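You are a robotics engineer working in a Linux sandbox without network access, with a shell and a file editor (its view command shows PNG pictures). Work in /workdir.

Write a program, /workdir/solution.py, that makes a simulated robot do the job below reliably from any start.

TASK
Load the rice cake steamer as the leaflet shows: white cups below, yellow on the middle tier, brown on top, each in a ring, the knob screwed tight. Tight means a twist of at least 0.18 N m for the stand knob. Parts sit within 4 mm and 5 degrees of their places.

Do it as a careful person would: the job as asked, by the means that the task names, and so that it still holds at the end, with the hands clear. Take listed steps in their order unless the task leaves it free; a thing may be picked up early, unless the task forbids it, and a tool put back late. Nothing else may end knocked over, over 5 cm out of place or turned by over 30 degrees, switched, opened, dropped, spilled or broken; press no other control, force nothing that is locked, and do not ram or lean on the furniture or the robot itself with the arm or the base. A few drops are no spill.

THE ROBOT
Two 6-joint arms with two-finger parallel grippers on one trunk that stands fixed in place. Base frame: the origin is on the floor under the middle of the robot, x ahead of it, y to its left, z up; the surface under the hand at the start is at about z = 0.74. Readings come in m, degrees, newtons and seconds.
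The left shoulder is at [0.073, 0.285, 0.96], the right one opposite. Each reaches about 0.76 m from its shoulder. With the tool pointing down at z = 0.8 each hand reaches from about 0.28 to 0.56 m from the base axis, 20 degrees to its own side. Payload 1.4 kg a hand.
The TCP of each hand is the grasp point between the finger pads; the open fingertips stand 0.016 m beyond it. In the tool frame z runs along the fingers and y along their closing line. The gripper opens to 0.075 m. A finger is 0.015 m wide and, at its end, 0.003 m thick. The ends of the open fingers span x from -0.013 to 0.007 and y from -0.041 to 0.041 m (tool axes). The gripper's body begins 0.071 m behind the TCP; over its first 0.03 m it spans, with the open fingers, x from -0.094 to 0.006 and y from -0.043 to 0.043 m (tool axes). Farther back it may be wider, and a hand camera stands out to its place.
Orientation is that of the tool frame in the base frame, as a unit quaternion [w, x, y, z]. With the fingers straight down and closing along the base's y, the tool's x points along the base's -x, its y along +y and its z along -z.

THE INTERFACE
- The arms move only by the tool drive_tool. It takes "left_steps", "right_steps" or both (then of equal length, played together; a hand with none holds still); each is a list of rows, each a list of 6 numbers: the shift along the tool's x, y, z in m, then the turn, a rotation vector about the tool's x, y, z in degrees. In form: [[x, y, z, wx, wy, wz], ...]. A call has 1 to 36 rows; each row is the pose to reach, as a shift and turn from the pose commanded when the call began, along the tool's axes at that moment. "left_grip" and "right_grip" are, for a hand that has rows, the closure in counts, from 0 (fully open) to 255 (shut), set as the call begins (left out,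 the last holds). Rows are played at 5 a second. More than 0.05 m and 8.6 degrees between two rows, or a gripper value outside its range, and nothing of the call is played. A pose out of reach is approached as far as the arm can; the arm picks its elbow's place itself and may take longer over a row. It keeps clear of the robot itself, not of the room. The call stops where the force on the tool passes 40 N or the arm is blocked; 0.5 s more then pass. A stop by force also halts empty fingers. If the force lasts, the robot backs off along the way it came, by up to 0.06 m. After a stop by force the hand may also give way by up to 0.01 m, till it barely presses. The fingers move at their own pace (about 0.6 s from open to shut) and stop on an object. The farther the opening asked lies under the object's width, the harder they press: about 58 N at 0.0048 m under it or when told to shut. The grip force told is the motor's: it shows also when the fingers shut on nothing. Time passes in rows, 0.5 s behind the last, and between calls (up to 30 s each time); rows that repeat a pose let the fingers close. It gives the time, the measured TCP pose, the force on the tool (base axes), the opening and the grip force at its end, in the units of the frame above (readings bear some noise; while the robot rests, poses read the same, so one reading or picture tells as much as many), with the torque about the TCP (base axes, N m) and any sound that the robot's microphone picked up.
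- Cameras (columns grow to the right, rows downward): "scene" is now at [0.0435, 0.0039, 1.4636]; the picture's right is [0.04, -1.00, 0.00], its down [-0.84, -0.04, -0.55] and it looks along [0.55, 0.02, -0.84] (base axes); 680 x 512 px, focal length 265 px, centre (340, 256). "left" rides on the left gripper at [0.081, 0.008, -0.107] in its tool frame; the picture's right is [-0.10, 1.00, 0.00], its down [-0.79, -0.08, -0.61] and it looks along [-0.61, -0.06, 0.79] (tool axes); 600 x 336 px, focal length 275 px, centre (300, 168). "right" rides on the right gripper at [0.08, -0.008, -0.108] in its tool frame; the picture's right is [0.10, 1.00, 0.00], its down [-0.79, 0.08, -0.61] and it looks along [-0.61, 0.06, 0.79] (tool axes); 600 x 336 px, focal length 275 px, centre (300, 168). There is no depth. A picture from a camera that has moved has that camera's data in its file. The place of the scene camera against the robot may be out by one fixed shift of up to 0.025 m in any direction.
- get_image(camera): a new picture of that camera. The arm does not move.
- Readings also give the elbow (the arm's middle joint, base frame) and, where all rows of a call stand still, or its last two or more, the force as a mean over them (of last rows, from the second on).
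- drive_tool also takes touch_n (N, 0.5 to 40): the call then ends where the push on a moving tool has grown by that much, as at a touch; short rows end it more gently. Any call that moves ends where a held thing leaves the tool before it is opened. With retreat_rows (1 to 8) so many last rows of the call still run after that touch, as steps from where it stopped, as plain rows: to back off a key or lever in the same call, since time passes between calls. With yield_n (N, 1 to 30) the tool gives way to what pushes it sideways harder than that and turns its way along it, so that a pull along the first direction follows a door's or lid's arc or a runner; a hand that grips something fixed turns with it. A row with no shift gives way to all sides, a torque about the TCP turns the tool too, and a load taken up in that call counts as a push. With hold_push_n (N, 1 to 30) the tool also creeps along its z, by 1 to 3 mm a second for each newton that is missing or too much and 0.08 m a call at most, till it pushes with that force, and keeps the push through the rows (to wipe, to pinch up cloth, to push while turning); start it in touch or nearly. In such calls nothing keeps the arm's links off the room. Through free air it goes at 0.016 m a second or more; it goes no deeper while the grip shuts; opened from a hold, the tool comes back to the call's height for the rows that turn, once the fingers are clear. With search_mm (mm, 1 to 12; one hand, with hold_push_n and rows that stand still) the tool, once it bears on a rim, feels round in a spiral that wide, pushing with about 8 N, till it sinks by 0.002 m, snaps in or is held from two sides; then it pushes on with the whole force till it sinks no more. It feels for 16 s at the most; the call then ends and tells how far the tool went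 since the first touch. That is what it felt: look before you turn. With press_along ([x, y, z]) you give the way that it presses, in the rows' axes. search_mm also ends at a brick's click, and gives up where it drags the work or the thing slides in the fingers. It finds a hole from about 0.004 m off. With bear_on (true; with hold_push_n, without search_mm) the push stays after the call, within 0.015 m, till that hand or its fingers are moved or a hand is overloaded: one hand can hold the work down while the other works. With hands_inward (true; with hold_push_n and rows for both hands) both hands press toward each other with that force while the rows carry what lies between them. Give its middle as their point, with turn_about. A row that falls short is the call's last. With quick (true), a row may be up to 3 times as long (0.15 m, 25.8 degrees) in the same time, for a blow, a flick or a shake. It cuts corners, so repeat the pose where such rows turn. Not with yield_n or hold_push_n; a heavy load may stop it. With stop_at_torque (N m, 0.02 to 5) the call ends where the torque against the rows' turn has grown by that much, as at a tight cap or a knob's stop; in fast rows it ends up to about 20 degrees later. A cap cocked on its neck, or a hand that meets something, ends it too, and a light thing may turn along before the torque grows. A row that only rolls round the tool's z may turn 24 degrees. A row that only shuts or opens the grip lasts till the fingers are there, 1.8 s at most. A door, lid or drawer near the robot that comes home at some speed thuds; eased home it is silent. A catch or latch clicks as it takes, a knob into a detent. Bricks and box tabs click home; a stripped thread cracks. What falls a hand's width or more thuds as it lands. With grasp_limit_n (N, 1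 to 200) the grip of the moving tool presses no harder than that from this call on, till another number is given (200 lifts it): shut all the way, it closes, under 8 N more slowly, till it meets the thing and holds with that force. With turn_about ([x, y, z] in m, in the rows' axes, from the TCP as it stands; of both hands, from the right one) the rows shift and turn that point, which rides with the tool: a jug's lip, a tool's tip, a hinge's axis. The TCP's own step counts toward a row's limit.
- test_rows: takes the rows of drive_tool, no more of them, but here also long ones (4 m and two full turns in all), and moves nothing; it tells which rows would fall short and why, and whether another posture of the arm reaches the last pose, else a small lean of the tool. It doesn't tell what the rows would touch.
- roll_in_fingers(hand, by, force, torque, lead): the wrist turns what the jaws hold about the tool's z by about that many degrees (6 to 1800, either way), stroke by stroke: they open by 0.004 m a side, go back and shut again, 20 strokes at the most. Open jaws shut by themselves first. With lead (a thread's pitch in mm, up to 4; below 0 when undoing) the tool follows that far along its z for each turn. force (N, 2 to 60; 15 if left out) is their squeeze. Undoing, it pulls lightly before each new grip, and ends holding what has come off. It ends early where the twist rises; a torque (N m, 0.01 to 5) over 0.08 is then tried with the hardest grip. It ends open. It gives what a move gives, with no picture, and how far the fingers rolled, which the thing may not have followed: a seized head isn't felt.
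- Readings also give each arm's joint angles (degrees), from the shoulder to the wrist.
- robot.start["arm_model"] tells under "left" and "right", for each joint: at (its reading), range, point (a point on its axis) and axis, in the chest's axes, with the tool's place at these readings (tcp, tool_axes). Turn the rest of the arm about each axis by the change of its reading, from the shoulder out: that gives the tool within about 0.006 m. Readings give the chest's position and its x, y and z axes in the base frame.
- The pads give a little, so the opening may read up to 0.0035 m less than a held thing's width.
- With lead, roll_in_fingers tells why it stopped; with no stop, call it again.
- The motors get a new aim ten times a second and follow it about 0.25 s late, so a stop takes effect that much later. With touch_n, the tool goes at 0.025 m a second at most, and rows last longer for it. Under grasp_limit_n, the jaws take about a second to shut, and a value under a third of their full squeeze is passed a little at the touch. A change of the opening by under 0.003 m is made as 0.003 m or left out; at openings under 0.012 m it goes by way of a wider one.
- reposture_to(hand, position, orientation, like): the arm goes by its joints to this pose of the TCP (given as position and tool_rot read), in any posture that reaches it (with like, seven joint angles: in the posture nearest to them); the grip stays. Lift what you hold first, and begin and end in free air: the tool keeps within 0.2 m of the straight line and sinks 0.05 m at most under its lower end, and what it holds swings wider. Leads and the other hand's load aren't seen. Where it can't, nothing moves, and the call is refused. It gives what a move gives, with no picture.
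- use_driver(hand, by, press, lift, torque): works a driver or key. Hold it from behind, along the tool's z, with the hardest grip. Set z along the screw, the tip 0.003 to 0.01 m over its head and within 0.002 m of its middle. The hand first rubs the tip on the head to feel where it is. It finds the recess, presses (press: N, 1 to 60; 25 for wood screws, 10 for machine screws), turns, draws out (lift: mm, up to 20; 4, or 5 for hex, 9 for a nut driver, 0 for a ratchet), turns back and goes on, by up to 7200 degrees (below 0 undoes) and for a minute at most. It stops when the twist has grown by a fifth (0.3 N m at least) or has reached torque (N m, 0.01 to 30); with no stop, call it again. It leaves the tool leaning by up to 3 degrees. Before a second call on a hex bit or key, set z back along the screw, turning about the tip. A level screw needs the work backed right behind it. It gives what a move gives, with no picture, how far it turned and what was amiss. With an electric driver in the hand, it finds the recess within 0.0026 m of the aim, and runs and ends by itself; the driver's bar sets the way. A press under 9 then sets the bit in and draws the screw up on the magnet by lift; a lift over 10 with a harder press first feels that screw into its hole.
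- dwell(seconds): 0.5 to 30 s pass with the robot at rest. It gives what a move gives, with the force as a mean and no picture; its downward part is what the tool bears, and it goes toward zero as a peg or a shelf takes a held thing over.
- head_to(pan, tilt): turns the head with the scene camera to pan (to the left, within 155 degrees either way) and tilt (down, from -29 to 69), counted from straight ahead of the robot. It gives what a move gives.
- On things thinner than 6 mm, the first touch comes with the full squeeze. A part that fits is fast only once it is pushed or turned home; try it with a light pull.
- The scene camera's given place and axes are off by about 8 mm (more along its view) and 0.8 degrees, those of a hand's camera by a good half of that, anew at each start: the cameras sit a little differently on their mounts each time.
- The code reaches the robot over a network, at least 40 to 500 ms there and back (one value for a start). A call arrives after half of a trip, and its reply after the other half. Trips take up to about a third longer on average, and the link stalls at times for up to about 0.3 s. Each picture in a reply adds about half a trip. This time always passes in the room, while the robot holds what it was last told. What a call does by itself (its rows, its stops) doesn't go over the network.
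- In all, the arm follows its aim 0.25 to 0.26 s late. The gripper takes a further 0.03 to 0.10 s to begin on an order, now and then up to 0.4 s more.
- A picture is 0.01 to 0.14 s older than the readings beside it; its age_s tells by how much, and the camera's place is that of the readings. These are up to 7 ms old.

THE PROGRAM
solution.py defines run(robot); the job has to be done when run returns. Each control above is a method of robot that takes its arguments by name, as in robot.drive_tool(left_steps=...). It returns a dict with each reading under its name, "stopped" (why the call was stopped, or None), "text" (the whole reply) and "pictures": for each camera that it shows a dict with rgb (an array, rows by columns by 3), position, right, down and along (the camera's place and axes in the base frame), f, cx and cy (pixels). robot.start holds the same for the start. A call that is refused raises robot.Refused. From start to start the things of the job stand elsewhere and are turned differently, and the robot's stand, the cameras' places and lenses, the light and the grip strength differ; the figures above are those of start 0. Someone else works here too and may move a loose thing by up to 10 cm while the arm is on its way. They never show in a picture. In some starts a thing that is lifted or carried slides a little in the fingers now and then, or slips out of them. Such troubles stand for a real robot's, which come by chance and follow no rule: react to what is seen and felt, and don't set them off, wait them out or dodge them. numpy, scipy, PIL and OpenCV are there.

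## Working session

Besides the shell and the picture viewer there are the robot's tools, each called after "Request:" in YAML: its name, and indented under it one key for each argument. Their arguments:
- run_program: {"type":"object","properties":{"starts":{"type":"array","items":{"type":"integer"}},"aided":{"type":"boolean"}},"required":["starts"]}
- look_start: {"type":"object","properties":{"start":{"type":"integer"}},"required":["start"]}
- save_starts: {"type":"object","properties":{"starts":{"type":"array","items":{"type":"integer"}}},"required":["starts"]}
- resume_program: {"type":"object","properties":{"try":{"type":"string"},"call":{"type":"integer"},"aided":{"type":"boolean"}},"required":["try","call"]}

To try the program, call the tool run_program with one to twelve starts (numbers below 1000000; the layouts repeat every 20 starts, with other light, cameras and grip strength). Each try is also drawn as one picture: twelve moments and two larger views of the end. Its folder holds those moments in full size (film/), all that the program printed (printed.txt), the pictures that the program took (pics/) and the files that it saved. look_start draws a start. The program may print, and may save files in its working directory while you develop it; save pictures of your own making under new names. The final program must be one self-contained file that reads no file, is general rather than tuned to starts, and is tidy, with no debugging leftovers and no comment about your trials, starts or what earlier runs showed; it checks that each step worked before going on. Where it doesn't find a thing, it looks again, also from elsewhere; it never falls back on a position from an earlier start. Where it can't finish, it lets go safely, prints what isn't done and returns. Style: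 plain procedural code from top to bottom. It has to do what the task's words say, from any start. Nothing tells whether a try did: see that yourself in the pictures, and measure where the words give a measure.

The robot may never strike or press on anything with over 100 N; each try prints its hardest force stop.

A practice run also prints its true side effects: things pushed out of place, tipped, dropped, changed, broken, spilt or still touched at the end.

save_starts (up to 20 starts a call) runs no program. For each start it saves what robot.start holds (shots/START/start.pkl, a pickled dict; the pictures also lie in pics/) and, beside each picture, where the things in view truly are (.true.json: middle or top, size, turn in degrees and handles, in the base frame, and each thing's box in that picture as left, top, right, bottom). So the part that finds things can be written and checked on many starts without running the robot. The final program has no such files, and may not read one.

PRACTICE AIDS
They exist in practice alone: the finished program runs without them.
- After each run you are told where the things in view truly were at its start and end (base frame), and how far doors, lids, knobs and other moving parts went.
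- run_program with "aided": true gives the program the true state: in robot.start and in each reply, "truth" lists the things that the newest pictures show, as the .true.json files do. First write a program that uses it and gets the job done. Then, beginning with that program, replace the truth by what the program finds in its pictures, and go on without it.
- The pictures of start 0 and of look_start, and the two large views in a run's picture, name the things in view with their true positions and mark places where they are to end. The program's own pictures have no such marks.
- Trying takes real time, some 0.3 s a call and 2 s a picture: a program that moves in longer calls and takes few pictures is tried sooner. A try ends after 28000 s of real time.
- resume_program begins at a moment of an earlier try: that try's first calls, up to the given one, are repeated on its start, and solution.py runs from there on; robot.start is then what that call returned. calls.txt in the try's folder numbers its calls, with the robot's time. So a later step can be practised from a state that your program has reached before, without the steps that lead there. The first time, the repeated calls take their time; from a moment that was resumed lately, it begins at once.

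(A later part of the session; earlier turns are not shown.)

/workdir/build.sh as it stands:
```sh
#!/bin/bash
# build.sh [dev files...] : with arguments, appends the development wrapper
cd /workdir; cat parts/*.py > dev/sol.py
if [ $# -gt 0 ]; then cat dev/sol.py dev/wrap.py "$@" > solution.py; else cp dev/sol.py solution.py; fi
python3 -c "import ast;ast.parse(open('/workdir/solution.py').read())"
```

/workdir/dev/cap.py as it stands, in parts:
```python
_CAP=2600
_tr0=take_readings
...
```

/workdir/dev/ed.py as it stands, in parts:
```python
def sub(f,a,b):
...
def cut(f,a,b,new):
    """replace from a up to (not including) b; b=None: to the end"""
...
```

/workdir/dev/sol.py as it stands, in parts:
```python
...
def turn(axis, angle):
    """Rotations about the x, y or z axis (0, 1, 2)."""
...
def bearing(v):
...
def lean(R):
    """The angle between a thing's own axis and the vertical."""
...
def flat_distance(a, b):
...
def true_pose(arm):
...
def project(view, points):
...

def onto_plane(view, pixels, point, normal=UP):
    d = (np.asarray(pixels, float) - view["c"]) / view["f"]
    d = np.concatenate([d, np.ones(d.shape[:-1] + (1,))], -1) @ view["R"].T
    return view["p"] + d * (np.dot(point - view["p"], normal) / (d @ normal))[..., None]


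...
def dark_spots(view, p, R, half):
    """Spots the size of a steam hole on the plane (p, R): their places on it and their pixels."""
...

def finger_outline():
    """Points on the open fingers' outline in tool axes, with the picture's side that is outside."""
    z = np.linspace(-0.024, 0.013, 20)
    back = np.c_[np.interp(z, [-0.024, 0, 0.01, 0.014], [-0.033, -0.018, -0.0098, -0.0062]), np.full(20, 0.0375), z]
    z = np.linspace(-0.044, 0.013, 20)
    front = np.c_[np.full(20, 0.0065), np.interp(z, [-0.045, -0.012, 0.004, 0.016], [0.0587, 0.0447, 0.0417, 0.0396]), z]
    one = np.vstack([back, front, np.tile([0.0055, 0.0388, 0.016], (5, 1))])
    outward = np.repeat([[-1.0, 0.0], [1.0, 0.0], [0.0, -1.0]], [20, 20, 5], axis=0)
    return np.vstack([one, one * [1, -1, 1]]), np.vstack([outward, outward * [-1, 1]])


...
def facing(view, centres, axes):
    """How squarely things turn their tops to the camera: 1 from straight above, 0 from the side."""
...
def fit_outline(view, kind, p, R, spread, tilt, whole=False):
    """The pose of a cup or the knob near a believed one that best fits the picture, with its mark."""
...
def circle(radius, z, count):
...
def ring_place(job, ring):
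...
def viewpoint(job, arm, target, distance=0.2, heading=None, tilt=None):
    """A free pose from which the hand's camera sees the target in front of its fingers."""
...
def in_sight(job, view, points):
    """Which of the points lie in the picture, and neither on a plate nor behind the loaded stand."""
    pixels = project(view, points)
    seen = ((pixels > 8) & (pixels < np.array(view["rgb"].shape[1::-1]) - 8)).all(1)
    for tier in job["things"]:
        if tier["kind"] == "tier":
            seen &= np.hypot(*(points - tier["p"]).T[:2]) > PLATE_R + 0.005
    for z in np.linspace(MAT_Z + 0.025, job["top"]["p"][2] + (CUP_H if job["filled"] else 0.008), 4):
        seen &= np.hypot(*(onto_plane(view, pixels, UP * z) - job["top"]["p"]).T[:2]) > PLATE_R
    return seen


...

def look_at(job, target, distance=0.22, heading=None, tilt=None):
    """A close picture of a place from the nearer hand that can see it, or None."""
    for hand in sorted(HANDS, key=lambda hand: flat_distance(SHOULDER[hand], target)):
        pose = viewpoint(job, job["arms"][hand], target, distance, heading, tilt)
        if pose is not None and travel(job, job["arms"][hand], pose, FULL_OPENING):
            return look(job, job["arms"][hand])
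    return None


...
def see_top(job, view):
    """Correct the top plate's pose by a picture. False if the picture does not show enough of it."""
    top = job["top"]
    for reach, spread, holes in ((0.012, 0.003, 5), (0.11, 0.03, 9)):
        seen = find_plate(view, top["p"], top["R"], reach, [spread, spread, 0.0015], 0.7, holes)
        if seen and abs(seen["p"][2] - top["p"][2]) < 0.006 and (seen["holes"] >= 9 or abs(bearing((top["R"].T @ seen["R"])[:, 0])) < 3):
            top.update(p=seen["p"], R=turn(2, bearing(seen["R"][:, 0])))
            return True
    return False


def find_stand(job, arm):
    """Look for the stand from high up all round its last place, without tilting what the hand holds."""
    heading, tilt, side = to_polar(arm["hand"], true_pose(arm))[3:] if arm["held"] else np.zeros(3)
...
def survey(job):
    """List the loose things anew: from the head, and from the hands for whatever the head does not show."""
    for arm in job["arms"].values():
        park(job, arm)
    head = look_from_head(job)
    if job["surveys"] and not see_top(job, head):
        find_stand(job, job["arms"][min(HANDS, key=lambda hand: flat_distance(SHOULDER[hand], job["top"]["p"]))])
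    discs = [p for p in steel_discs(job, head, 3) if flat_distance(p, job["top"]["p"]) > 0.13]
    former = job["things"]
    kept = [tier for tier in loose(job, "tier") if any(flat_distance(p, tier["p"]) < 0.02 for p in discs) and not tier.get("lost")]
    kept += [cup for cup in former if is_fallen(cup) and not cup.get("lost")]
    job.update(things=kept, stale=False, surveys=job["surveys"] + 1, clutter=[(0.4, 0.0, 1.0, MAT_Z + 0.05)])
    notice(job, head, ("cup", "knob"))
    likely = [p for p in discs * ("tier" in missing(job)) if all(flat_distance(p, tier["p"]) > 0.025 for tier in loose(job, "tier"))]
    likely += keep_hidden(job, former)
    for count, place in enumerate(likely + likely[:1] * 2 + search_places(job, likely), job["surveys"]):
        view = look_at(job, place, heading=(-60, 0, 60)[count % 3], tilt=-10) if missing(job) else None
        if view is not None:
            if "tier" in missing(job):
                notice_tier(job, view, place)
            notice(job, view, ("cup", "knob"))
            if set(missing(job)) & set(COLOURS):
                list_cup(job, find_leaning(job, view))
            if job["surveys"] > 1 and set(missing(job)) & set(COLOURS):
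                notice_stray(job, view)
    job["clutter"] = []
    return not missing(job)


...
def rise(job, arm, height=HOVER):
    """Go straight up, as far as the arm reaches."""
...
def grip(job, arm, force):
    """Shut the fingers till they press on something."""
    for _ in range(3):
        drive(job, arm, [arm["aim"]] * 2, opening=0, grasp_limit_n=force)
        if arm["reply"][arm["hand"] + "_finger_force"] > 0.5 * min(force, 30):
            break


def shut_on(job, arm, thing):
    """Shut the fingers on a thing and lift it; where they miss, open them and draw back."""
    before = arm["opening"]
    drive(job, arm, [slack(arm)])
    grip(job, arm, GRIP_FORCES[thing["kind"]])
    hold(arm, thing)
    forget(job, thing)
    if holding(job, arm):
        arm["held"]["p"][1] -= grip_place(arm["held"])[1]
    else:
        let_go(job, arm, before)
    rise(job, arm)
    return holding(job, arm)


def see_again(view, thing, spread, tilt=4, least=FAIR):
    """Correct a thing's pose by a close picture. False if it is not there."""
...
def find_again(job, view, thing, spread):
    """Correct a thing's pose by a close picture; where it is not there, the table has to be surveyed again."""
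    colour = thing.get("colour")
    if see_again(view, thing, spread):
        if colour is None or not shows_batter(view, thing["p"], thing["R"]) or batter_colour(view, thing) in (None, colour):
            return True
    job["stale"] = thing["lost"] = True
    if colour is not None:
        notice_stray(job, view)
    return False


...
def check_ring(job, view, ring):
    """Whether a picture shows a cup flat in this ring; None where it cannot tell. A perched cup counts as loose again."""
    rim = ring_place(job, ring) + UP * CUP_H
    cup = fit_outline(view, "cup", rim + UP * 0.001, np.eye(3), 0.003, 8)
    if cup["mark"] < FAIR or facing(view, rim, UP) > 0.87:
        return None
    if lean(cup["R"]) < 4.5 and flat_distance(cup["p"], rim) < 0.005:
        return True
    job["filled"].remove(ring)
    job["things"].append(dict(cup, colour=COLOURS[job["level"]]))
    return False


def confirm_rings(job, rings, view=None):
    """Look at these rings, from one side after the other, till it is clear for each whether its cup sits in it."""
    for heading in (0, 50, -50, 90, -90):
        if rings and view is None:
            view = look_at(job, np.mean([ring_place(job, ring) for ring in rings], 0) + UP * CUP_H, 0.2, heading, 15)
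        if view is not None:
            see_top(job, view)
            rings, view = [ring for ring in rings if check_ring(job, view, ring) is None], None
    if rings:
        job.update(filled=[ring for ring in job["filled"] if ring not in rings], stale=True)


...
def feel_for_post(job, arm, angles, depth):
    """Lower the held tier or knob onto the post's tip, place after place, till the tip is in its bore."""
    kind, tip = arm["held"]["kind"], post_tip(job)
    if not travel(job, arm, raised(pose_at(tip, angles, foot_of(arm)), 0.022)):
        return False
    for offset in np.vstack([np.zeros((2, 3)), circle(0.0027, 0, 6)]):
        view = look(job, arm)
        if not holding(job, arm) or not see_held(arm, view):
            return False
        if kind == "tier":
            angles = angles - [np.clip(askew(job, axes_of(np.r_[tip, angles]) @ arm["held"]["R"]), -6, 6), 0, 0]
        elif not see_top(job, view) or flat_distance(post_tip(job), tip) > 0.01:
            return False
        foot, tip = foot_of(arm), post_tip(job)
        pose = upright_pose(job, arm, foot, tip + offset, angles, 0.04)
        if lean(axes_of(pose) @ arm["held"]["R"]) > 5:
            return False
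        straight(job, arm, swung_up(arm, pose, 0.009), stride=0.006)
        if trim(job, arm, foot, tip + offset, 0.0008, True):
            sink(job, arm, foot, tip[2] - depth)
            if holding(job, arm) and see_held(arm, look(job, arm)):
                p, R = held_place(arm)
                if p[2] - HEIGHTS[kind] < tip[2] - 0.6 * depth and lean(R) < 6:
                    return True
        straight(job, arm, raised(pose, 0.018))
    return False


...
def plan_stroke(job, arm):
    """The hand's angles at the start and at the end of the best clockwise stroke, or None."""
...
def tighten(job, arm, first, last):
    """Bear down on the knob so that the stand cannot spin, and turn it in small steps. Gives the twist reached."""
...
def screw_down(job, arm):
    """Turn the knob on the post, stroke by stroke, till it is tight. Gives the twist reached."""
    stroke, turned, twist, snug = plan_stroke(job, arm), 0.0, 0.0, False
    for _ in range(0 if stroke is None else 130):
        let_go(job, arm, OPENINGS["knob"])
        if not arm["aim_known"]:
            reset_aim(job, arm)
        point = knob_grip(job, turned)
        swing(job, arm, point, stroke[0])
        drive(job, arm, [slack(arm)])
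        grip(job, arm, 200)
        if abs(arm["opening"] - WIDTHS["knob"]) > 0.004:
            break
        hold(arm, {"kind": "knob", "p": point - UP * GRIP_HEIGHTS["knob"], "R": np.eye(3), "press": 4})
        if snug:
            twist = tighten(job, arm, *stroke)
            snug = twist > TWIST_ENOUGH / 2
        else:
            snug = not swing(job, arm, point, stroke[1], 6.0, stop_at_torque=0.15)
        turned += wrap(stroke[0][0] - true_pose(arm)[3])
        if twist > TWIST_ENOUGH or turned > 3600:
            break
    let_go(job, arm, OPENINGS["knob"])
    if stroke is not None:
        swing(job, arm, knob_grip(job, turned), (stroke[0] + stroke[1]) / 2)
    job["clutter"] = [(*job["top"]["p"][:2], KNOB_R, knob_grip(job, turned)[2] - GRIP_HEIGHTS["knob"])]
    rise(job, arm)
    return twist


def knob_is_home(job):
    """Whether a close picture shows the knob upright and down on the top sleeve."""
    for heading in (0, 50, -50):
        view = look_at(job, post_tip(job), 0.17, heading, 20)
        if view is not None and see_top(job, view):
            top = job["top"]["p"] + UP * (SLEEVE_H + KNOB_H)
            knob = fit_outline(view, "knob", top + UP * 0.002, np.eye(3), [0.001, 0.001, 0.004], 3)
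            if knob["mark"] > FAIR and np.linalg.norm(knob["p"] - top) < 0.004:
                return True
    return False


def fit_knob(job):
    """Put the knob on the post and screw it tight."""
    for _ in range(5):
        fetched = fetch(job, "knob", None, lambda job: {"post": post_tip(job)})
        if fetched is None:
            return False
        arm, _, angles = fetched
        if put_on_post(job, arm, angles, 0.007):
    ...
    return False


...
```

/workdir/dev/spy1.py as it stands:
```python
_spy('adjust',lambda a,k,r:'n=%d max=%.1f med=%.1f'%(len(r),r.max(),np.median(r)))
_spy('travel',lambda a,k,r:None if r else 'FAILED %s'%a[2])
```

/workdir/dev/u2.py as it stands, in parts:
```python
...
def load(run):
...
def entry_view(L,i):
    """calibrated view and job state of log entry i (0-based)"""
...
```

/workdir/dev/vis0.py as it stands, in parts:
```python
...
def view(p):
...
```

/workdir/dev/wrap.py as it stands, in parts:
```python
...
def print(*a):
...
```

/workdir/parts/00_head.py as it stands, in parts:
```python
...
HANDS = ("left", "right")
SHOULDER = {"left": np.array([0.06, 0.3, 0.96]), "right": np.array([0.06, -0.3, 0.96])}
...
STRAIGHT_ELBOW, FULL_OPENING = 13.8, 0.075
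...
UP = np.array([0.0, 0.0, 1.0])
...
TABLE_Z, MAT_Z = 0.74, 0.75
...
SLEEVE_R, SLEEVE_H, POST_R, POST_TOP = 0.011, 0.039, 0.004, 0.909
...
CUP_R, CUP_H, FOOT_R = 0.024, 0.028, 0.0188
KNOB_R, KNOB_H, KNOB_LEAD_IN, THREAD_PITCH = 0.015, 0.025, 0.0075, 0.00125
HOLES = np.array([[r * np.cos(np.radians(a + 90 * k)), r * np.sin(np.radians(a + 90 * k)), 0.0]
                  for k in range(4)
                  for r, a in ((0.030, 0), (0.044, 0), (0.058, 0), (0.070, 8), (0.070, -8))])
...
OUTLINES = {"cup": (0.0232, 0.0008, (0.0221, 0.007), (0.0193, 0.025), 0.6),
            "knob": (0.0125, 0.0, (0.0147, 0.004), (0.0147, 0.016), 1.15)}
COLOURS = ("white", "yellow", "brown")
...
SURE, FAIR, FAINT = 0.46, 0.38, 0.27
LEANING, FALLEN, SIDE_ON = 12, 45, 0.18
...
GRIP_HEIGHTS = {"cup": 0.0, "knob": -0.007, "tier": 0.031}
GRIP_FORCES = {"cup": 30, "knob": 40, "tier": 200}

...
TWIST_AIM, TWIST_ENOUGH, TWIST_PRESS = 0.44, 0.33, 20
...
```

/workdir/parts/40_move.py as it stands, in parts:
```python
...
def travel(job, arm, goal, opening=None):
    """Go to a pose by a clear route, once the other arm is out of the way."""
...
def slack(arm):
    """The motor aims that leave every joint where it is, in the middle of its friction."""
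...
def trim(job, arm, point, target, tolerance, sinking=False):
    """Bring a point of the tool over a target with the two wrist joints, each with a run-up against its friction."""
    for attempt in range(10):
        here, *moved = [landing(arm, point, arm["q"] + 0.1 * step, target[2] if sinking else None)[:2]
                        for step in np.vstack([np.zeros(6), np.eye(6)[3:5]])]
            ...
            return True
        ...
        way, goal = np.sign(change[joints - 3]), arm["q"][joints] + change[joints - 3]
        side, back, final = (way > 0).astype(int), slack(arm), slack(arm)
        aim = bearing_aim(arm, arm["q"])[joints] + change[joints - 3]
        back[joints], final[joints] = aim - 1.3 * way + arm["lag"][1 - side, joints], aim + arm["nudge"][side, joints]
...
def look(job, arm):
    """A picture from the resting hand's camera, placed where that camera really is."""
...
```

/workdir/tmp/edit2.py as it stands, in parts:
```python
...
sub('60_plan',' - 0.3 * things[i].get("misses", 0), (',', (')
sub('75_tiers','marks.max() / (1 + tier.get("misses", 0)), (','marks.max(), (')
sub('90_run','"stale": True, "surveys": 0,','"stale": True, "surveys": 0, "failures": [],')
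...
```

```bash
cd /workdir/dev; cat t56.py; python3 t56.py 2>&1 | cut -c1-230 | tail -40; grep -h -i 'drop\|slip\|fell' ../runs/0[23]*/printed.txt | head
```

```text
from u2 import *
import os
for d in sorted(glob.glob('/workdir/runs/0[23]*')):
    if not os.path.exists(d+'/log.pkl'): continue
    txt=''.join(open(d+'/'+f).read() for f in ('debug.txt','printed.txt') if os.path.exists(d+'/'+f))
    if 'held thing left' not in txt: continue
    L=load(os.path.basename(d));log=L['log']
    for i,(n,k,r,st) in enumerate(log):
        if r.get('stopped') and 'held thing left' in r['stopped']:
            h='left' if 'left_steps' in k else 'right'
            g=max(j for j in range(i) if 'grasp_limit_n' in log[j][1])
            p0,R0=read_place(log[i-1][2],h);p1,R1=read_place(r,h)
            def near(T,p): 
                T=[t for t in T if 'cup' in t['name'] or 'knob' in t['name'] or 'tier' in t['name']]
                return min(T,key=lambda t:np.linalg.norm(t['centre']-p))
            if 'truth' not in r: print(d,i,'no truth');continue
            b=near(log[i-1][2]['truth'],p0)
            old={tuple(t['centre']) for t in log[i-1][2]['truth']}
            aft=[[(t['centre'],t['tilt']) for t in log[j][2]['truth'] if t['name']==b['name'] and min(np.linalg.norm(np.subtract(t['centre'],o)) for o in old)>0.002] for j in (i,i+1)]
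            print(os.path.basename(d),i+1,h,b['name'][:6],'F',log[g][1]['grasp_limit_n'],'grip call',g+1,'t since grip %.1f..%.1f'%(log[i-1][2].get('time_s',0)-log[g][2]['time_s'],r['time_s']-log[g][2]['time_s']),r['stopped'][11:17],'/',len(k[h+'_steps']),'\n    from',pose_of(p0,R0).round(3),'to',pose_of(p1,R1).round(3),'open',log[i-1][2].get(h+'_opening'),r[h+'_opening'],r[h+'_finger_force'],'\n    cup',b['centre'],b['tilt'],'->',aft,[l for l in r['text'].split('\n') if 'heard' in l])
    cup [0.398, -0.05, 0.803] 1 -> [[([0.411, -0.062, 0.771], 79)], [([0.411, -0.062, 0.771], 79)]] []
026_start36 449 left white  F 20 grip call 447 t since grip 2.4..6.2 row 8  / 21 
    from [  0.387  -0.231   0.842 -49.88   46.975  -0.407] to [  0.393  -0.084   0.849 -43.95   46.09    0.055] open 0.0463 0.0169 0.0 
    cup [0.399, -0.21, 0.804] 0 -> [[([0.406, -0.126, 0.792], 0)], [([0.406, -0.126, 0.792], 0)]] []
026_start36 1046 left white  F 20 grip call 1045 t since grip 0.0..3.1 row 6  / 8 
    from [  0.423   0.186   0.781 -18.397  20.657   0.785] to [  0.428   0.184   0.828 -18.421  21.363   0.787] open 0.0458 0.0177 0.0 
    cup [0.425, 0.194, 0.764] 0 -> [[([0.429, 0.19, 0.764], 0)], [([0.429, 0.19, 0.764], 0)]] []
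028_start45 252 right brown  F 20 grip call 251 t since grip 0.0..2.2 row 7  / 8 
    from [ 0.297  0.1    0.785 59.64   4.066  0.18 ] to [ 0.297  0.097  0.825 59.485  3.397  0.171] open 0.0462 0.0343 0.0 
    cup [0.295, 0.107, 0.764] 0 -> [[([0.294, 0.105, 0.764], 0)], [([0.294, 0.105, 0.764], 0)]] []
029_start48 128 right white  F 20 grip call 127 t since grip 0.0..2.5 row 7  / 8 
    from [ 0.248 -0.267  0.776 70.812 19.963 -1.347] to [ 0.251 -0.268  0.822 71.002 20.083 -2.031] open 0.0456 0.0226 0.0 
    cup [0.249, -0.264, 0.764] 0 -> [[([0.239, -0.253, 0.764], 0)], [([0.239, -0.253, 0.764], 0)]] []
033_start60 244 left white  F 30 grip call 242 t since grip 2.2..11.3 row 15 / 21 
    from [   0.372   -0.153    0.831 -158.065  -29.652    8.406] to [  0.304   0.031   0.823 -87.514 -25.826   4.311] open 0.046 0.0241 0.1 
    cup [0.38, -0.143, 0.8] 1 -> [[([0.465, -0.012, 0.028], 67)], [([0.363, 0.031, 0.014], 0)]] ['heard: thud, thud']
034_start70 492 right brown  F 30 grip call 491 t since grip 0.0..3.2 row 8  / 8 
    from [ 0.636 -0.279  0.784 -0.656 29.549 -0.656] to [ 0.639 -0.278  0.826 -0.657 29.438 -0.657] open 0.0459 0.0011 0.1 
    cup [0.63, -0.28, 0.76] 22 -> [[([0.677, -0.246, 0.761], 79)], [([0.677, -0.246, 0.761], 79)]] []
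034_start74 338 left steame F 200 grip call 336 t since grip 2.2..3.9 row 4  / 17 
    from [ 0.514  0.362  0.831 -1.319 10.434  0.581] to [ 0.519  0.304  0.907 -4.594 12.723  0.859] open 0.0208 0.0 46.1 
    cup [0.517, 0.362, 0.815] 0 -> [[([0.52, 0.353, 0.771], 0)], [([0.52, 0.353, 0.771], 0)]] []
034_start78 427 right brown  F 30 grip call 425 t since grip 2.2..5.8 row 12 / 27 
    from [  0.306  -0.345   0.818 -59.689  35.249   1.332] to [  0.383  -0.11    0.906 -24.03   34.401   2.272] open 0.0456 0.0211 0.0 
    cup [0.305, -0.345, 0.809] 0 -> [[([0.384, -0.191, 0.764], 0)], [([0.384, -0.191, 0.764], 0)]] []
035_start81 51 left white  F 30 grip call 50 t since grip 0.0..3.5 row 8  / 8 
    from [  0.342  -0.074   0.778 -53.594  11.194  -0.521] to [  0.344  -0.073   0.822 -53.444  11.035  -0.484] open 0.0459 0.0 2.6 
    cup [0.34, -0.09, 0.764] 0 -> [[([0.252, -0.048, 0.02], 79)], [([0.252, -0.048, 0.02], 79)]] ['heard: thud']
035_start82 236 right yellow F 30 grip call 234 t since grip 2.6..6.0 row 6  / 24 
    from [ 0.467 -0.365  0.824 -8.923 18.71  -0.157] to [ 0.498 -0.234  0.897  8.07  19.608 -0.231] open 0.0457 0.0 41.0 
    cup [0.47, -0.362, 0.802] 1 -> [[([0.599, -0.436, 0.761], 79)], [([0.603, -0.426, 0.761], 79)]] []
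035_start83 308 left yellow F 30 grip call 307 t since grip 0.0..2.3 row 7  / 8 
    from [ 0.425 -0.055  0.782 26.508 24.927 -2.588] to [ 0.428 -0.055  0.826 26.748 24.91  -2.639] open 0.0462 0.0235 0.0 
    cup [0.43, -0.048, 0.764] 0 -> [[([0.432, -0.05, 0.764], 0)], [([0.432, -0.05, 0.764], 0)]] []
035_start87 207 left yellow F 30 grip call 206 t since grip 0.0..2.1 row 8  / 8 
    from [  0.393  -0.148   0.783 -53.214  21.767  -2.281] to [  0.397  -0.15    0.828 -52.994  22.386  -2.274] open 0.0458 0.029 0.1 
    cup [0.398, -0.147, 0.764] 0 -> [[([0.386, -0.162, 0.764], 0)], [([0.386, -0.162, 0.764], 0)]] []
035_start90 404 right brown  F 30 grip call 402 t since grip 2.3..4.9 row 7  / 31 
    from [  0.431  -0.438   0.82  -19.399  38.774  -0.752] to [ 0.5   -0.307  0.913  0.559 39.407 -0.2  ] open 0.046 0.0163 0.1 
    cup [0.435, -0.431, 0.796] 0 -> [[([0.483, -0.416, 0.761], 79)], [([0.483, -0.416, 0.761], 79)]] []
drop 54 []
drop 107 [('[0.376, -0.307, 0.771]', 79)]
drop 56 []
drop 139 []
drop 54 []
drop 90 []
drop 56 [('[0.346, -0.07, 0.771]', 79)]
drop 127 []
drop 52 []
drop 87 [('[0.455, -0.132, 0.771]', 79)]
```

```bash
cd /workdir/dev; cat > t66.py <<'E'
# knob fit on the mat vs truth, along the ray
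from u2 import *
import re,os
for d in sorted(glob.glob('/workdir/runs/03[4-5]_start*')):
    if not os.path.exists(d+'/log.pkl'): continue
    txt=open(d+'/debug.txt').read()
    m=re.search(r'STEP fit_knob t=\d+ call (\d+)',txt)
    if not m: continue
    c0=int(m.group(1));L=pickle.load(open(d+'/log.pkl','rb'))
    out=[];tr={}
    for i,(nm,k,r,st) in enumerate(L['log']):
        for t in r.get('truth',[]):
            if t['name']=='stand knob': tr['k']=np.array(t['centre'])
        if i<c0 or nm!='get_image' or k['camera']=='scene' or len(out)>=3: continue
        v,job=entry_view(L,i);arm=job['arms'][k['camera']]
        p=tr['k']+0.0125*UP
        if np.linalg.norm(p-v['p'])>0.22: continue
        f=fit_outline(v,'knob',p,np.eye(3),0.005,3)
        ray=(p-v['p'])/np.linalg.norm(p-v['p'])
        out.append('%s d %.0f along %4.1f z %4.1f m %.2f|'%('H' if arm['held'] else ' ',1000*np.linalg.norm(p-v['p']),1000*(f['p']-p)@ray,1000*(f['p']-p)[2],f['mark']))
    print(d[-11:],*out)
E
python3 t66.py
```

```text
034_start68   d 161 along -0.8 z -0.5 m 0.44|   d 133 along -2.0 z -0.2 m 0.53| H d 130 along  1.0 z -2.0 m 0.52|
034_start69   d 176 along  2.2 z -2.3 m 0.45|   d 133 along  5.1 z -4.8 m 0.45| H d 132 along  3.7 z -3.5 m 0.60|
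034_start70   d 171 along  6.9 z -4.7 m 0.48|   d 143 along  3.2 z -2.7 m 0.48|   d 145 along  4.7 z -3.5 m 0.50|
034_start71   d 162 along  1.3 z -1.2 m 0.48|   d 135 along  1.8 z -1.9 m 0.50| H d 130 along  0.2 z -0.5 m 0.52|
034_start72   d 172 along  0.9 z -0.3 m 0.40|   d 143 along  4.6 z -2.8 m 0.48| H d 140 along  1.6 z -0.6 m 0.51|
034_start73   d 176 along  3.7 z -2.9 m 0.54|   d 141 along  3.9 z -3.1 m 0.47| H d 141 along -0.6 z  0.1 m 0.48|
034_start74   d 153 along  4.3 z -2.9 m 0.51|   d 121 along  3.3 z -2.3 m 0.53| H d 121 along  2.1 z -1.7 m 0.53|
034_start76   d 162 along  1.9 z -0.2 m 0.49|   d 133 along  3.8 z -1.6 m 0.47| H d 137 along  2.4 z -1.1 m 0.48|
034_start77   d 163 along -0.9 z  0.1 m 0.47|   d 140 along  2.3 z -1.7 m 0.54| H d 136 along  1.7 z -1.5 m 0.52|
034_start78   d 167 along  1.0 z  0.1 m 0.49|   d 148 along  1.8 z -1.2 m 0.48| H d 138 along  1.7 z -1.2 m 0.57|
034_start79   d 163 along -0.5 z  0.6 m 0.49|   d 160 along -0.3 z  0.3 m 0.48|   d 174 along  1.1 z -1.8 m 0.45|
35_start115   d 159 along  3.9 z -2.3 m 0.55|   d 143 along -0.2 z -0.4 m 0.40| H d 136 along  3.9 z -1.0 m 0.45|
35_start135   d 165 along  0.3 z -0.1 m 0.51|   d 146 along  0.8 z -0.7 m 0.52| H d 140 along  2.0 z -1.1 m 0.52|
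035_start80   d 159 along  0.9 z -0.5 m 0.48|   d 136 along  1.0 z -1.1 m 0.50| H d 138 along  4.7 z -1.6 m 0.44|
035_start83   d 163 along  0.4 z -0.5 m 0.53|   d 142 along  1.8 z -2.1 m 0.52| H d 138 along -0.2 z -0.7 m 0.50|
035_start84   d 163 along  5.4 z -3.6 m 0.51|   d 129 along  3.1 z -1.1 m 0.52| H d 130 along  0.5 z -0.5 m 0.48|
035_start85   d 161 along -0.7 z -1.0 m 0.40|   d 135 along -0.1 z -1.7 m 0.53| H d 131 along -0.8 z -0.5 m 0.52|
035_start86   d 153 along  2.2 z -0.2 m 0.51|   d 132 along  2.2 z -0.6 m 0.50| H d 127 along  3.0 z -0.9 m 0.48|
035_start87   d 162 along  1.3 z -0.2 m 0.51|   d 128 along  1.5 z -0.3 m 0.46| H d 129 along  0.9 z -0.8 m 0.50|
035_start90   d 159 along  0.6 z -0.4 m 0.52|   d 133 along  1.4 z -1.6 m 0.50|   d 132 along  2.8 z -2.2 m 0.52|
035_start95   d 163 along -0.1 z -0.1 m 0.51|   d 147 along  1.1 z -1.1 m 0.52| H d 141 along  0.0 z -0.2 m 0.50|
```

```bash
cd /workdir; cp -r parts tmp/parts_ctx8a; cat dev/ed.py; cat > tmp/e1.py <<'E'
import sys; sys.path.insert(0,'/workdir/dev')
from ed import *
sub('00_head','GRIP_FORCES = {"cup": 30, "knob": 40, "tier": 200}','GRIP_FORCES = {"cup": 8, "knob": 12, "tier": 200}')
sub('00_head','"knob": (0.0125, 0.0, (0.0147, 0.004), (0.0147, 0.016), 1.15)}','"knob": (0.01235, 0.0, (0.0145, 0.004), (0.0145, 0.016), 1.15)}')
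sub('00_head','''GRIP_FORCES = {"cup": 8, "knob": 12, "tier": 200}
''','''GRIP_FORCES = {"cup": 8, "knob": 12, "tier": 200}
# Where to feel for the post: most of all along the hand's heading, the way in which its camera judges worst.
PROBES = 0.0028 * np.array([[0, 0, 0], [0, 0, 0], [1, 0, 0], [-1, 0, 0], [0.3, 1, 0], [0.3, -1, 0], [2, 0, 0], [-2, 0, 0]])
''')
sub('40_move','''    for attempt in range(10):
        here, *moved''','''    rest = slack(arm)
    for attempt in range(10):
        here, *moved''')
sub('40_move','''        side, back, final = (way > 0).astype(int), slack(arm), slack(arm)
''','''        rest[3:5] = slack(arm)[3:5]
        side, back, final = (way > 0).astype(int), rest.copy(), rest.copy()
''')
sub('75_tiers','''    for offset in np.vstack([np.zeros((2, 3)), circle(0.0027, 0, 6)]):
''','''    for offset in PROBES @ turn(2, angles[0]).T:
''')
sub('75_tiers','''    for _ in range(3):
        if feel_for_post''','''    for _ in range(2):
        if feel_for_post''')
sub('70_cups','''    if see_again(view, thing, spread):
        if colour is None''','''    if see_again(view, thing, spread):
        if thing["kind"] == "knob" and lean(thing["R"]) < LEANING and abs(thing["p"][2] - MAT_Z - KNOB_H) < 0.0055:
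            thing["p"] = onto_plane(view, project(view, thing["p"]), UP * (MAT_Z + KNOB_H))
        if colour is None''')
sub('70_cups','''    if cup["mark"] < FAIR or facing(view, rim, UP) > 0.87:
''','''    if cup["mark"] < FAIR or facing(view, rim, UP) > 0.87 or not in_picture(view, rim + circle(CUP_R, 0, 12), 0).all():
''')
sub('20_cam','''def onto_plane(''','''def in_picture(view, points, margin):
    pixels = project(view, points)
    return ((pixels > margin) & (pixels < np.array(view["rgb"].shape[1::-1]) - margin)).all(-1)


def onto_plane(''')
sub('55_find','''    pixels = project(view, points)
    seen = ((pixels > 8) & (pixels < np.array(view["rgb"].shape[1::-1]) - 8)).all(1)
''','''    pixels, seen = project(view, points), in_picture(view, points, 8)
''')
sub('55_find','''    pixels = project(view, points)
    inside = ((pixels > 20) & (pixels < [2 * view["c"][0] - 20, view["c"][1] - 15])).all(1)
    return inside & (np''','''    inside = in_picture(view, points, 20) & (project(view, points)[:, 1] < view["c"][1] - 15)
    return inside & (np''')
E
python3 tmp/e1.py; ./build.sh; cat dev/t62.py
```

```text
def sub(f,a,b):
    f='/workdir/parts/'+f+'.py' if '/' not in f else f
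    s=open(f).read();assert s.count(a)==1,(f,a,s.count(a));open(f,'w').write(s.replace(a,b))
def cut(f,a,b,new):
    """replace from a up to (not including) b; b=None: to the end"""
    f='/workdir/parts/'+f+'.py';s=open(f).read();assert s.count(a)==1,(f,a,s.count(a));i=s.index(a)
    j=len(s) if b is None else s.index(b,i+1);open(f,'w').write(s[:i]+new+s[j:])
from u2 import *
import re
ims=[]
for run,calls in (('035_start80',(418,471,494,538,568,637)),('035_start90',(768,771,774)),('035_start86',(78,1072)),('035_start115',(314,))):
    L=load(run)
    for c in calls:
        v,job=entry_view(L,c-1);top=job['top'];im=bgr(v)
        places,spots=dark_spots(v,top['p'],top['R'],0.09)
        im=cv2.resize(im,None,fx=1,fy=1)
        for p in project(v,top['p']+HOLES@top['R'].T): cv2.circle(im,tuple(int(x) for x in p),5,(0,255,0),1)
        for p in spots: cv2.circle(im,tuple(int(x) for x in p),8,(0,0,255),1)
        cv2.putText(im,'%s %d'%(run[-3:],c),(5,15),0,0.5,(0,255,255));ims.append(im)
from plot import grid
grid(ims,3)
```

```bash
cd /workdir; cat > tmp/e2.py <<'E'
import sys; sys.path.insert(0,'/workdir/dev')
from ed import *
sub('55_find','''            top.update(p=seen["p"], R=turn(2, bearing(seen["R"][:, 0])))
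            return True
    return False
''','''            top.update(p=seen["p"], R=turn(2, bearing(seen["R"][:, 0])))
            return True
    shift = few_holes(view, top) if "q" in view else None
    if shift is not None:
        top["p"] = top["p"] + top["R"][:, :2] @ shift
    return shift is not None
''')
sub('20_cam','''def finger_outline():''','''def few_holes(view, plate):
    """The small shift of a plate on which at least three of its steam holes agree, or None."""
    gaps = (dark_spots(view, plate["p"], plate["R"], 0.085)[0][:, None] - HOLES[:, :2]).reshape(-1, 2)
    gaps = gaps[np.linalg.norm(gaps, axis=1) < 0.004]
    agreeing = max((gaps[np.linalg.norm(gaps - gap, axis=1) < 0.0015] for gap in gaps), key=len, default=[])
    return agreeing.mean(0) if len(agreeing) >= 3 else None


def finger_outline():''')
E
python3 tmp/e2.py; ./build.sh; cd dev; cat > t67.py <<'E'
from u2 import *
import re,os
rng=np.random.default_rng(0);fp=0;nt=0
for d in sorted(glob.glob('/workdir/runs/03[4-5]_start*')):
    if not os.path.exists(d+'/log.pkl'): continue
    txt=open(d+'/debug.txt').read();L=pickle.load(open(d+'/log.pkl','rb'))
    for m in re.finditer(r'\[(\d+)\] see_top (False|True)',txt):
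        c=int(m.group(1))
        if L['log'][c-1][0]!='get_image' or L['log'][c-1][1]['camera']=='scene': continue
        if m.group(2)=='True' and rng.random()>0.15: continue
        v,job=entry_view(L,c-1);top=job['top']
        if m.group(2)=='True':
            a=rng.uniform(0,6.28);t=dict(p=top['p']+rng.uniform(0.02,0.07)*np.array([np.cos(a),np.sin(a),0]),R=top['R']@turn(2,rng.uniform(-20,20)))
            nt+=1;fp+=few_holes(v,t) is not None;continue
        T=[t for j in range(max(0,c-6),c) for t in L['log'][j][2].get('truth',[]) if 'stand' in t['name'] and 'knob' not in t['name'] or 'tier' in t['name'] and t['centre'][2]>0.8]
        s=few_holes(v,top)
        gaps=(dark_spots(v,top['p'],top['R'],0.085)[0][:,None]-HOLES[:,:2]).reshape(-1,2);gaps=gaps[np.linalg.norm(gaps,axis=1)<0.004]
        print(d[-11:],c,'tilt %.0f'%true_pose(job['arms'][L['log'][c-1][1]['camera']])[4],'true shift',((np.array(T[-1]['centre'])-top['p'])[:2]*1000).round(1) if T else None,'few',None if s is None else (top['R'][:2,:2]@s*1000).round(1),(gaps*1000).round(1).tolist())
print(fp,nt)
E
python3 t67.py
```

```text
034_start75 406 tilt 35 true shift [-1.3 -1.9] few [-2.7  0. ] [[-2.5, 0.1], [-2.7, 0.1], [-3.0, 0.2]]
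034_start79 816 tilt 29 true shift [ 0.  -1.6] few [0.  0.1] [[-0.8, 0.2], [0.2, -0.7], [0.1, 0.6], [0.6, 0.3]]
034_start79 820 tilt 30 true shift [ 0.  -1.6] few [-0.1 -0.3] [[-0.9, -0.1], [-0.8, 0.0], [0.2, -1.2], [-0.1, -0.5], [0.2, 0.1], [1.0, 0.1]]
35_start115 314 tilt 25 true shift [-1.1 -0.7] few None [[3.0, 1.3], [-0.5, 2.9]]
35_start135 504 tilt 35 true shift [ 0.6 -0. ] few None [[2.3, 2.1], [1.8, 2.3]]
35_start135 539 tilt 29 true shift [ 0.6 -0.7] few None [[0.4, 1.1], [1.8, -0.7], [0.5, 0.9]]
035_start80 418 tilt 35 true shift [-1.9 -0.4] few None [[-0.1, -1.7], [-0.2, -1.4]]
035_start80 471 tilt 35 true shift [-2.   1.5] few None [[1.7, 2.1], [-1.0, 1.1]]
035_start80 494 tilt 35 true shift [-1.1 -0.7] few None [[-0.5, -1.6], [-1.0, -2.0], [-0.4, -3.9]]
035_start80 538 tilt 40 true shift [-0.8  0.9] few None [[3.2, -1.9]]
035_start80 545 tilt 40 true shift [-0.6  0.4] few None [[1.6, 0.6], [2.3, -0.9]]
035_start80 568 tilt -30 true shift [-1.2 -1.7] few None [[0.4, -3.2], [-0.3, -3.3], [-0.9, -0.9]]
035_start80 637 tilt 40 true shift [-0.7  1.5] few None []
035_start80 720 tilt 35 true shift [-1.7  0.9] few None [[2.7, 1.2], [1.5, 1.8]]
035_start80 727 tilt 35 true shift [-1.4 -0.7] few None [[1.0, -1.5], [-0.0, -1.6]]
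035_start80 813 tilt 28 true shift [-2.5  0.4] few None [[1.0, 1.4], [-0.0, 0.6]]
035_start80 851 tilt 29 true shift [-1.7  0.5] few [0.8 0.4] [[0.6, 0.5], [0.6, -0.0], [0.7, 0.0], [0.8, 1.2], [1.5, 0.3]]
035_start83 197 tilt 40 true shift [-1.7  0.3] few [-1.5  2.5] [[-1.0, 2.6], [-1.5, 2.7], [-1.8, 2.2]]
035_start83 656 tilt 34 true shift [-0.5 -0.9] few [-1.1 -0.6] [[0.5, -0.9], [0.5, -1.0], [0.5, -1.1], [0.6, -1.7], [2.1, -0.2]]
035_start83 696 tilt 30 true shift [-0.1  1.9] few [-1.1  2.9] [[-2.4, -1.0], [-3.4, -0.5], [-2.7, -1.0], [-3.3, -1.2]]
035_start85 445 tilt 29 true shift [-0.7 -1.8] few [ 0.5 -1. ] [[0.0, -1.3], [0.6, -0.5], [1.2, -0.9]]
035_start85 449 tilt 30 true shift [-0.7 -1.8] few [1.  0.9] [[0.4, 1.3], [0.5, 1.0], [1.7, 0.6], [1.0, 1.1]]
035_start85 455 tilt 30 true shift [-0.5 -1.9] few [1.  0.2] [[1.1, 0.2], [1.3, 0.3], [0.4, 0.4]]
035_start85 765 tilt 20 true shift [-0.6 -2.3] few [-0.7  0.3] [[-1.2, 0.2], [-0.8, 0.4], [-0.5, 0.2], [-0.5, 0.1]]
035_start86 78 tilt 26 true shift [-1.9  0.2] few None [[-0.9, 2.1], [-1.0, 2.3]]
035_start86 1072 tilt 30 true shift [2.8 1.8] few None [[1.9, 2.2]]
035_start86 1075 tilt 30 true shift [2.8 1.8] few None [[2.7, 1.9], [2.7, 2.3]]
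035_start87 284 tilt 35 true shift [-1.1  0. ] few None []
035_start87 342 tilt 27 true shift [-1.1  0.3] few None [[-1.4, 3.4]]
035_start87 370 tilt 29 true shift [-1.6  0.8] few [-1.2  1.4] [[1.8, -0.8], [1.8, -0.7], [1.7, -1.0], [1.5, -0.6]]
035_start87 643 tilt 20 true shift [-0.2 -0.9] few [-0.   0.8] [[-0.6, 0.7], [-0.6, 0.9], [0.1, 0.2], [-0.4, 1.0]]
035_start90 556 tilt 33 true shift [-1.5  0.1] few [ 0.5 -1.8] [[0.6, -2.1], [0.6, -1.7], [0.6, -1.4], [-1.4, -0.9]]
035_start90 768 tilt 19 true shift [ 6.4 -2.4] few None []
035_start90 771 tilt 20 true shift [ 6.4 -2.4] few None [[0.4, -0.2]]
035_start90 774 tilt 20 true shift [ 6.4 -2.4] few None []
0 157
```

```bash
cd /workdir; sed -i 's/at least three of its steam holes agree/two or more of its steam holes agree/; s/if len(agreeing) >= 3 else None/if len(agreeing) >= 2 else None/' parts/20_cam.py; ./build.sh; cd dev; sed -i 's/rng.random()>0.15/rng.random()>0.5/' t67.py; python3 t67.py | cut -c1-80 | tail -37
```

```text
034_start75 406 tilt 35 true shift [-1.3 -1.9] few [-2.7  0. ] [[-2.5, 0.1], [-2
034_start79 816 tilt 29 true shift [ 0.  -1.6] few [0.  0.1] [[-0.8, 0.2], [0.2,
034_start79 820 tilt 30 true shift [ 0.  -1.6] few [-0.1 -0.3] [[-0.9, -0.1], [-
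35_start115 314 tilt 25 true shift [-1.1 -0.7] few None [[3.0, 1.3], [-0.5, 2.9]
35_start135 504 tilt 35 true shift [ 0.6 -0. ] few [2.  2.3] [[2.3, 2.1], [1.8, 
35_start135 539 tilt 29 true shift [ 0.6 -0.7] few [0.4 1. ] [[0.4, 1.1], [1.8, 
035_start80 418 tilt 35 true shift [-1.9 -0.4] few [-0.2 -1.6] [[-0.1, -1.7], [-
035_start80 471 tilt 35 true shift [-2.   1.5] few None [[1.7, 2.1], [-1.0, 1.1]
035_start80 494 tilt 35 true shift [-1.1 -0.7] few [-0.8 -1.8] [[-0.5, -1.6], [-
035_start80 538 tilt 40 true shift [-0.8  0.9] few None [[3.2, -1.9]]
035_start80 545 tilt 40 true shift [-0.6  0.4] few None [[1.6, 0.6], [2.3, -0.9]
035_start80 568 tilt -30 true shift [-1.2 -1.7] few [ 0.  -3.3] [[0.4, -3.2], [-
035_start80 637 tilt 40 true shift [-0.7  1.5] few None []
035_start80 720 tilt 35 true shift [-1.7  0.9] few [2.1 1.5] [[2.7, 1.2], [1.5, 
035_start80 727 tilt 35 true shift [-1.4 -0.7] few [ 0.5 -1.5] [[1.0, -1.5], [-0
035_start80 813 tilt 28 true shift [-2.5  0.4] few [0.5 1. ] [[1.0, 1.4], [-0.0,
035_start80 851 tilt 29 true shift [-1.7  0.5] few [0.8 0.4] [[0.6, 0.5], [0.6, 
035_start83 197 tilt 40 true shift [-1.7  0.3] few [-1.5  2.5] [[-1.0, 2.6], [-1
035_start83 656 tilt 34 true shift [-0.5 -0.9] few [-1.1 -0.6] [[0.5, -0.9], [0.
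035_start83 696 tilt 30 true shift [-0.1  1.9] few [-1.1  2.9] [[-2.4, -1.0], [-
035_start85 445 tilt 29 true shift [-0.7 -1.8] few [ 0.5 -1. ] [[0.0, -1.3], [0.
035_start85 449 tilt 30 true shift [-0.7 -1.8] few [1.  0.9] [[0.4, 1.3], [0.5, 
035_start85 455 tilt 30 true shift [-0.5 -1.9] few [1.  0.2] [[1.1, 0.2], [1.3, 
035_start85 765 tilt 20 true shift [-0.6 -2.3] few [-0.7  0.3] [[-1.2, 0.2], [-0
035_start86 78 tilt 26 true shift [-1.9  0.2] few [-1.   2.2] [[-0.9, 2.1], [-1.
035_start86 1072 tilt 30 true shift [2.8 1.8] few None [[1.9, 2.2]]
035_start86 1075 tilt 30 true shift [2.8 1.8] few [2.5 2.4] [[2.7, 1.9], [2.7, 2
035_start87 284 tilt 35 true shift [-1.1  0. ] few None []
035_start87 342 tilt 27 true shift [-1.1  0.3] few None [[-1.4, 3.4]]
035_start87 370 tilt 29 true shift [-1.6  0.8] few [-1.2  1.4] [[1.8, -0.8], [1.
035_start87 643 tilt 20 true shift [-0.2 -0.9] few [-0.   0.8] [[-0.6, 0.7], [-0
035_start90 556 tilt 33 true shift [-1.5  0.1] few [ 0.5 -1.8] [[0.6, -2.1], [0.
035_start90 768 tilt 19 true shift [ 6.4 -2.4] few None []
035_start90 771 tilt 20 true shift [ 6.4 -2.4] few None [[0.4, -0.2]]
035_start90 774 tilt 20 true shift [ 6.4 -2.4] few None []
3 566
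```

```bash
cd /workdir; cat > tmp/e3.py <<'E'
import sys; sys.path.insert(0,'/workdir/dev')
from ed import *
cut('80_knob','def knob_is_home(job):','def fit_knob','''def knob_is_home(job):
    """Whether a close picture shows the knob upright and down on the top sleeve."""
    for heading in (0, 50, -50, 25, -25):
        view = look_at(job, job["top"]["p"] + UP * 0.02, 0.21, heading, 10)
        if view is not None and not see_top(job, view):
            find_stand(job, nearer_arms(job, job["top"]["p"])[0])
        elif view is not None:
            top = job["top"]["p"] + UP * (SLEEVE_H + KNOB_H)
            knob = fit_outline(view, "knob", top + UP * 0.002, np.eye(3), [0.001, 0.001, 0.004], 3)
            if knob["mark"] > FAIR and np.linalg.norm(knob["p"] - top) < 0.004:
                return True
    return False


''')
sub('55_find','''    for hand in sorted(HANDS, key=lambda hand: flat_distance(SHOULDER[hand], target)):
        pose = viewpoint(job, job["arms"][hand], target, distance, heading, tilt)
        if pose is not None and travel(job, job["arms"][hand], pose, FULL_OPENING):
            return look(job, job["arms"][hand])
''','''    for arm in nearer_arms(job, target):
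        pose = viewpoint(job, arm, target, distance, heading, tilt)
        if pose is not None and travel(job, arm, pose, FULL_OPENING):
            return look(job, arm)
''')
sub('55_find','''def look_at(''','''def nearer_arms(job, place):
    return sorted(job["arms"].values(), key=lambda arm: flat_distance(SHOULDER[arm["hand"]], place))


def look_at(''')
sub('55_find','''find_stand(job, job["arms"][min(HANDS, key=lambda hand: flat_distance(SHOULDER[hand], job["top"]["p"]))])''','''find_stand(job, nearer_arms(job, job["top"]["p"])[0])''')
sub('80_knob','''    stroke, turned, twist, snug = plan_stroke(job, arm), 0.0, 0.0, False
''','''    stroke, turned, twists, snug = plan_stroke(job, arm), 0.0, [0.0, 0.0], False
''')
sub('80_knob','''            twist = tighten(job, arm, *stroke)
            snug = twist > TWIST_ENOUGH / 2
''','''            twists.append(tighten(job, arm, *stroke))
            snug = twists[-1] > TWIST_ENOUGH / 2
''')
sub('80_knob','''        if twist > TWIST_ENOUGH or turned > 3600:''','''        if twists[-1] > TWIST_AIM or min(twists[-2:]) > TWIST_ENOUGH or turned > 3600:''')
sub('80_knob','''    rise(job, arm)
    return twist
''','''    rise(job, arm)
    return twists[-1]
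''')
sub('70_cups','''ring_place(job, ring) for ring in rings], 0) + UP * CUP_H, 0.2, heading, 15)''','''ring_place(job, ring) for ring in rings], 0) + UP * CUP_H / 2, 0.21, heading, 10)''')
E
python3 tmp/e3.py; sed -i 's/_CAP=2600/_CAP=3200/' dev/cap.py; ./build.sh dev/spy1.py dev/spy2.py dev/cap.py; du -sh runs; df -h . | tail -1
```

```text
5.8G	runs
/dev/vda        252G  7.3G   74G   9% /
```

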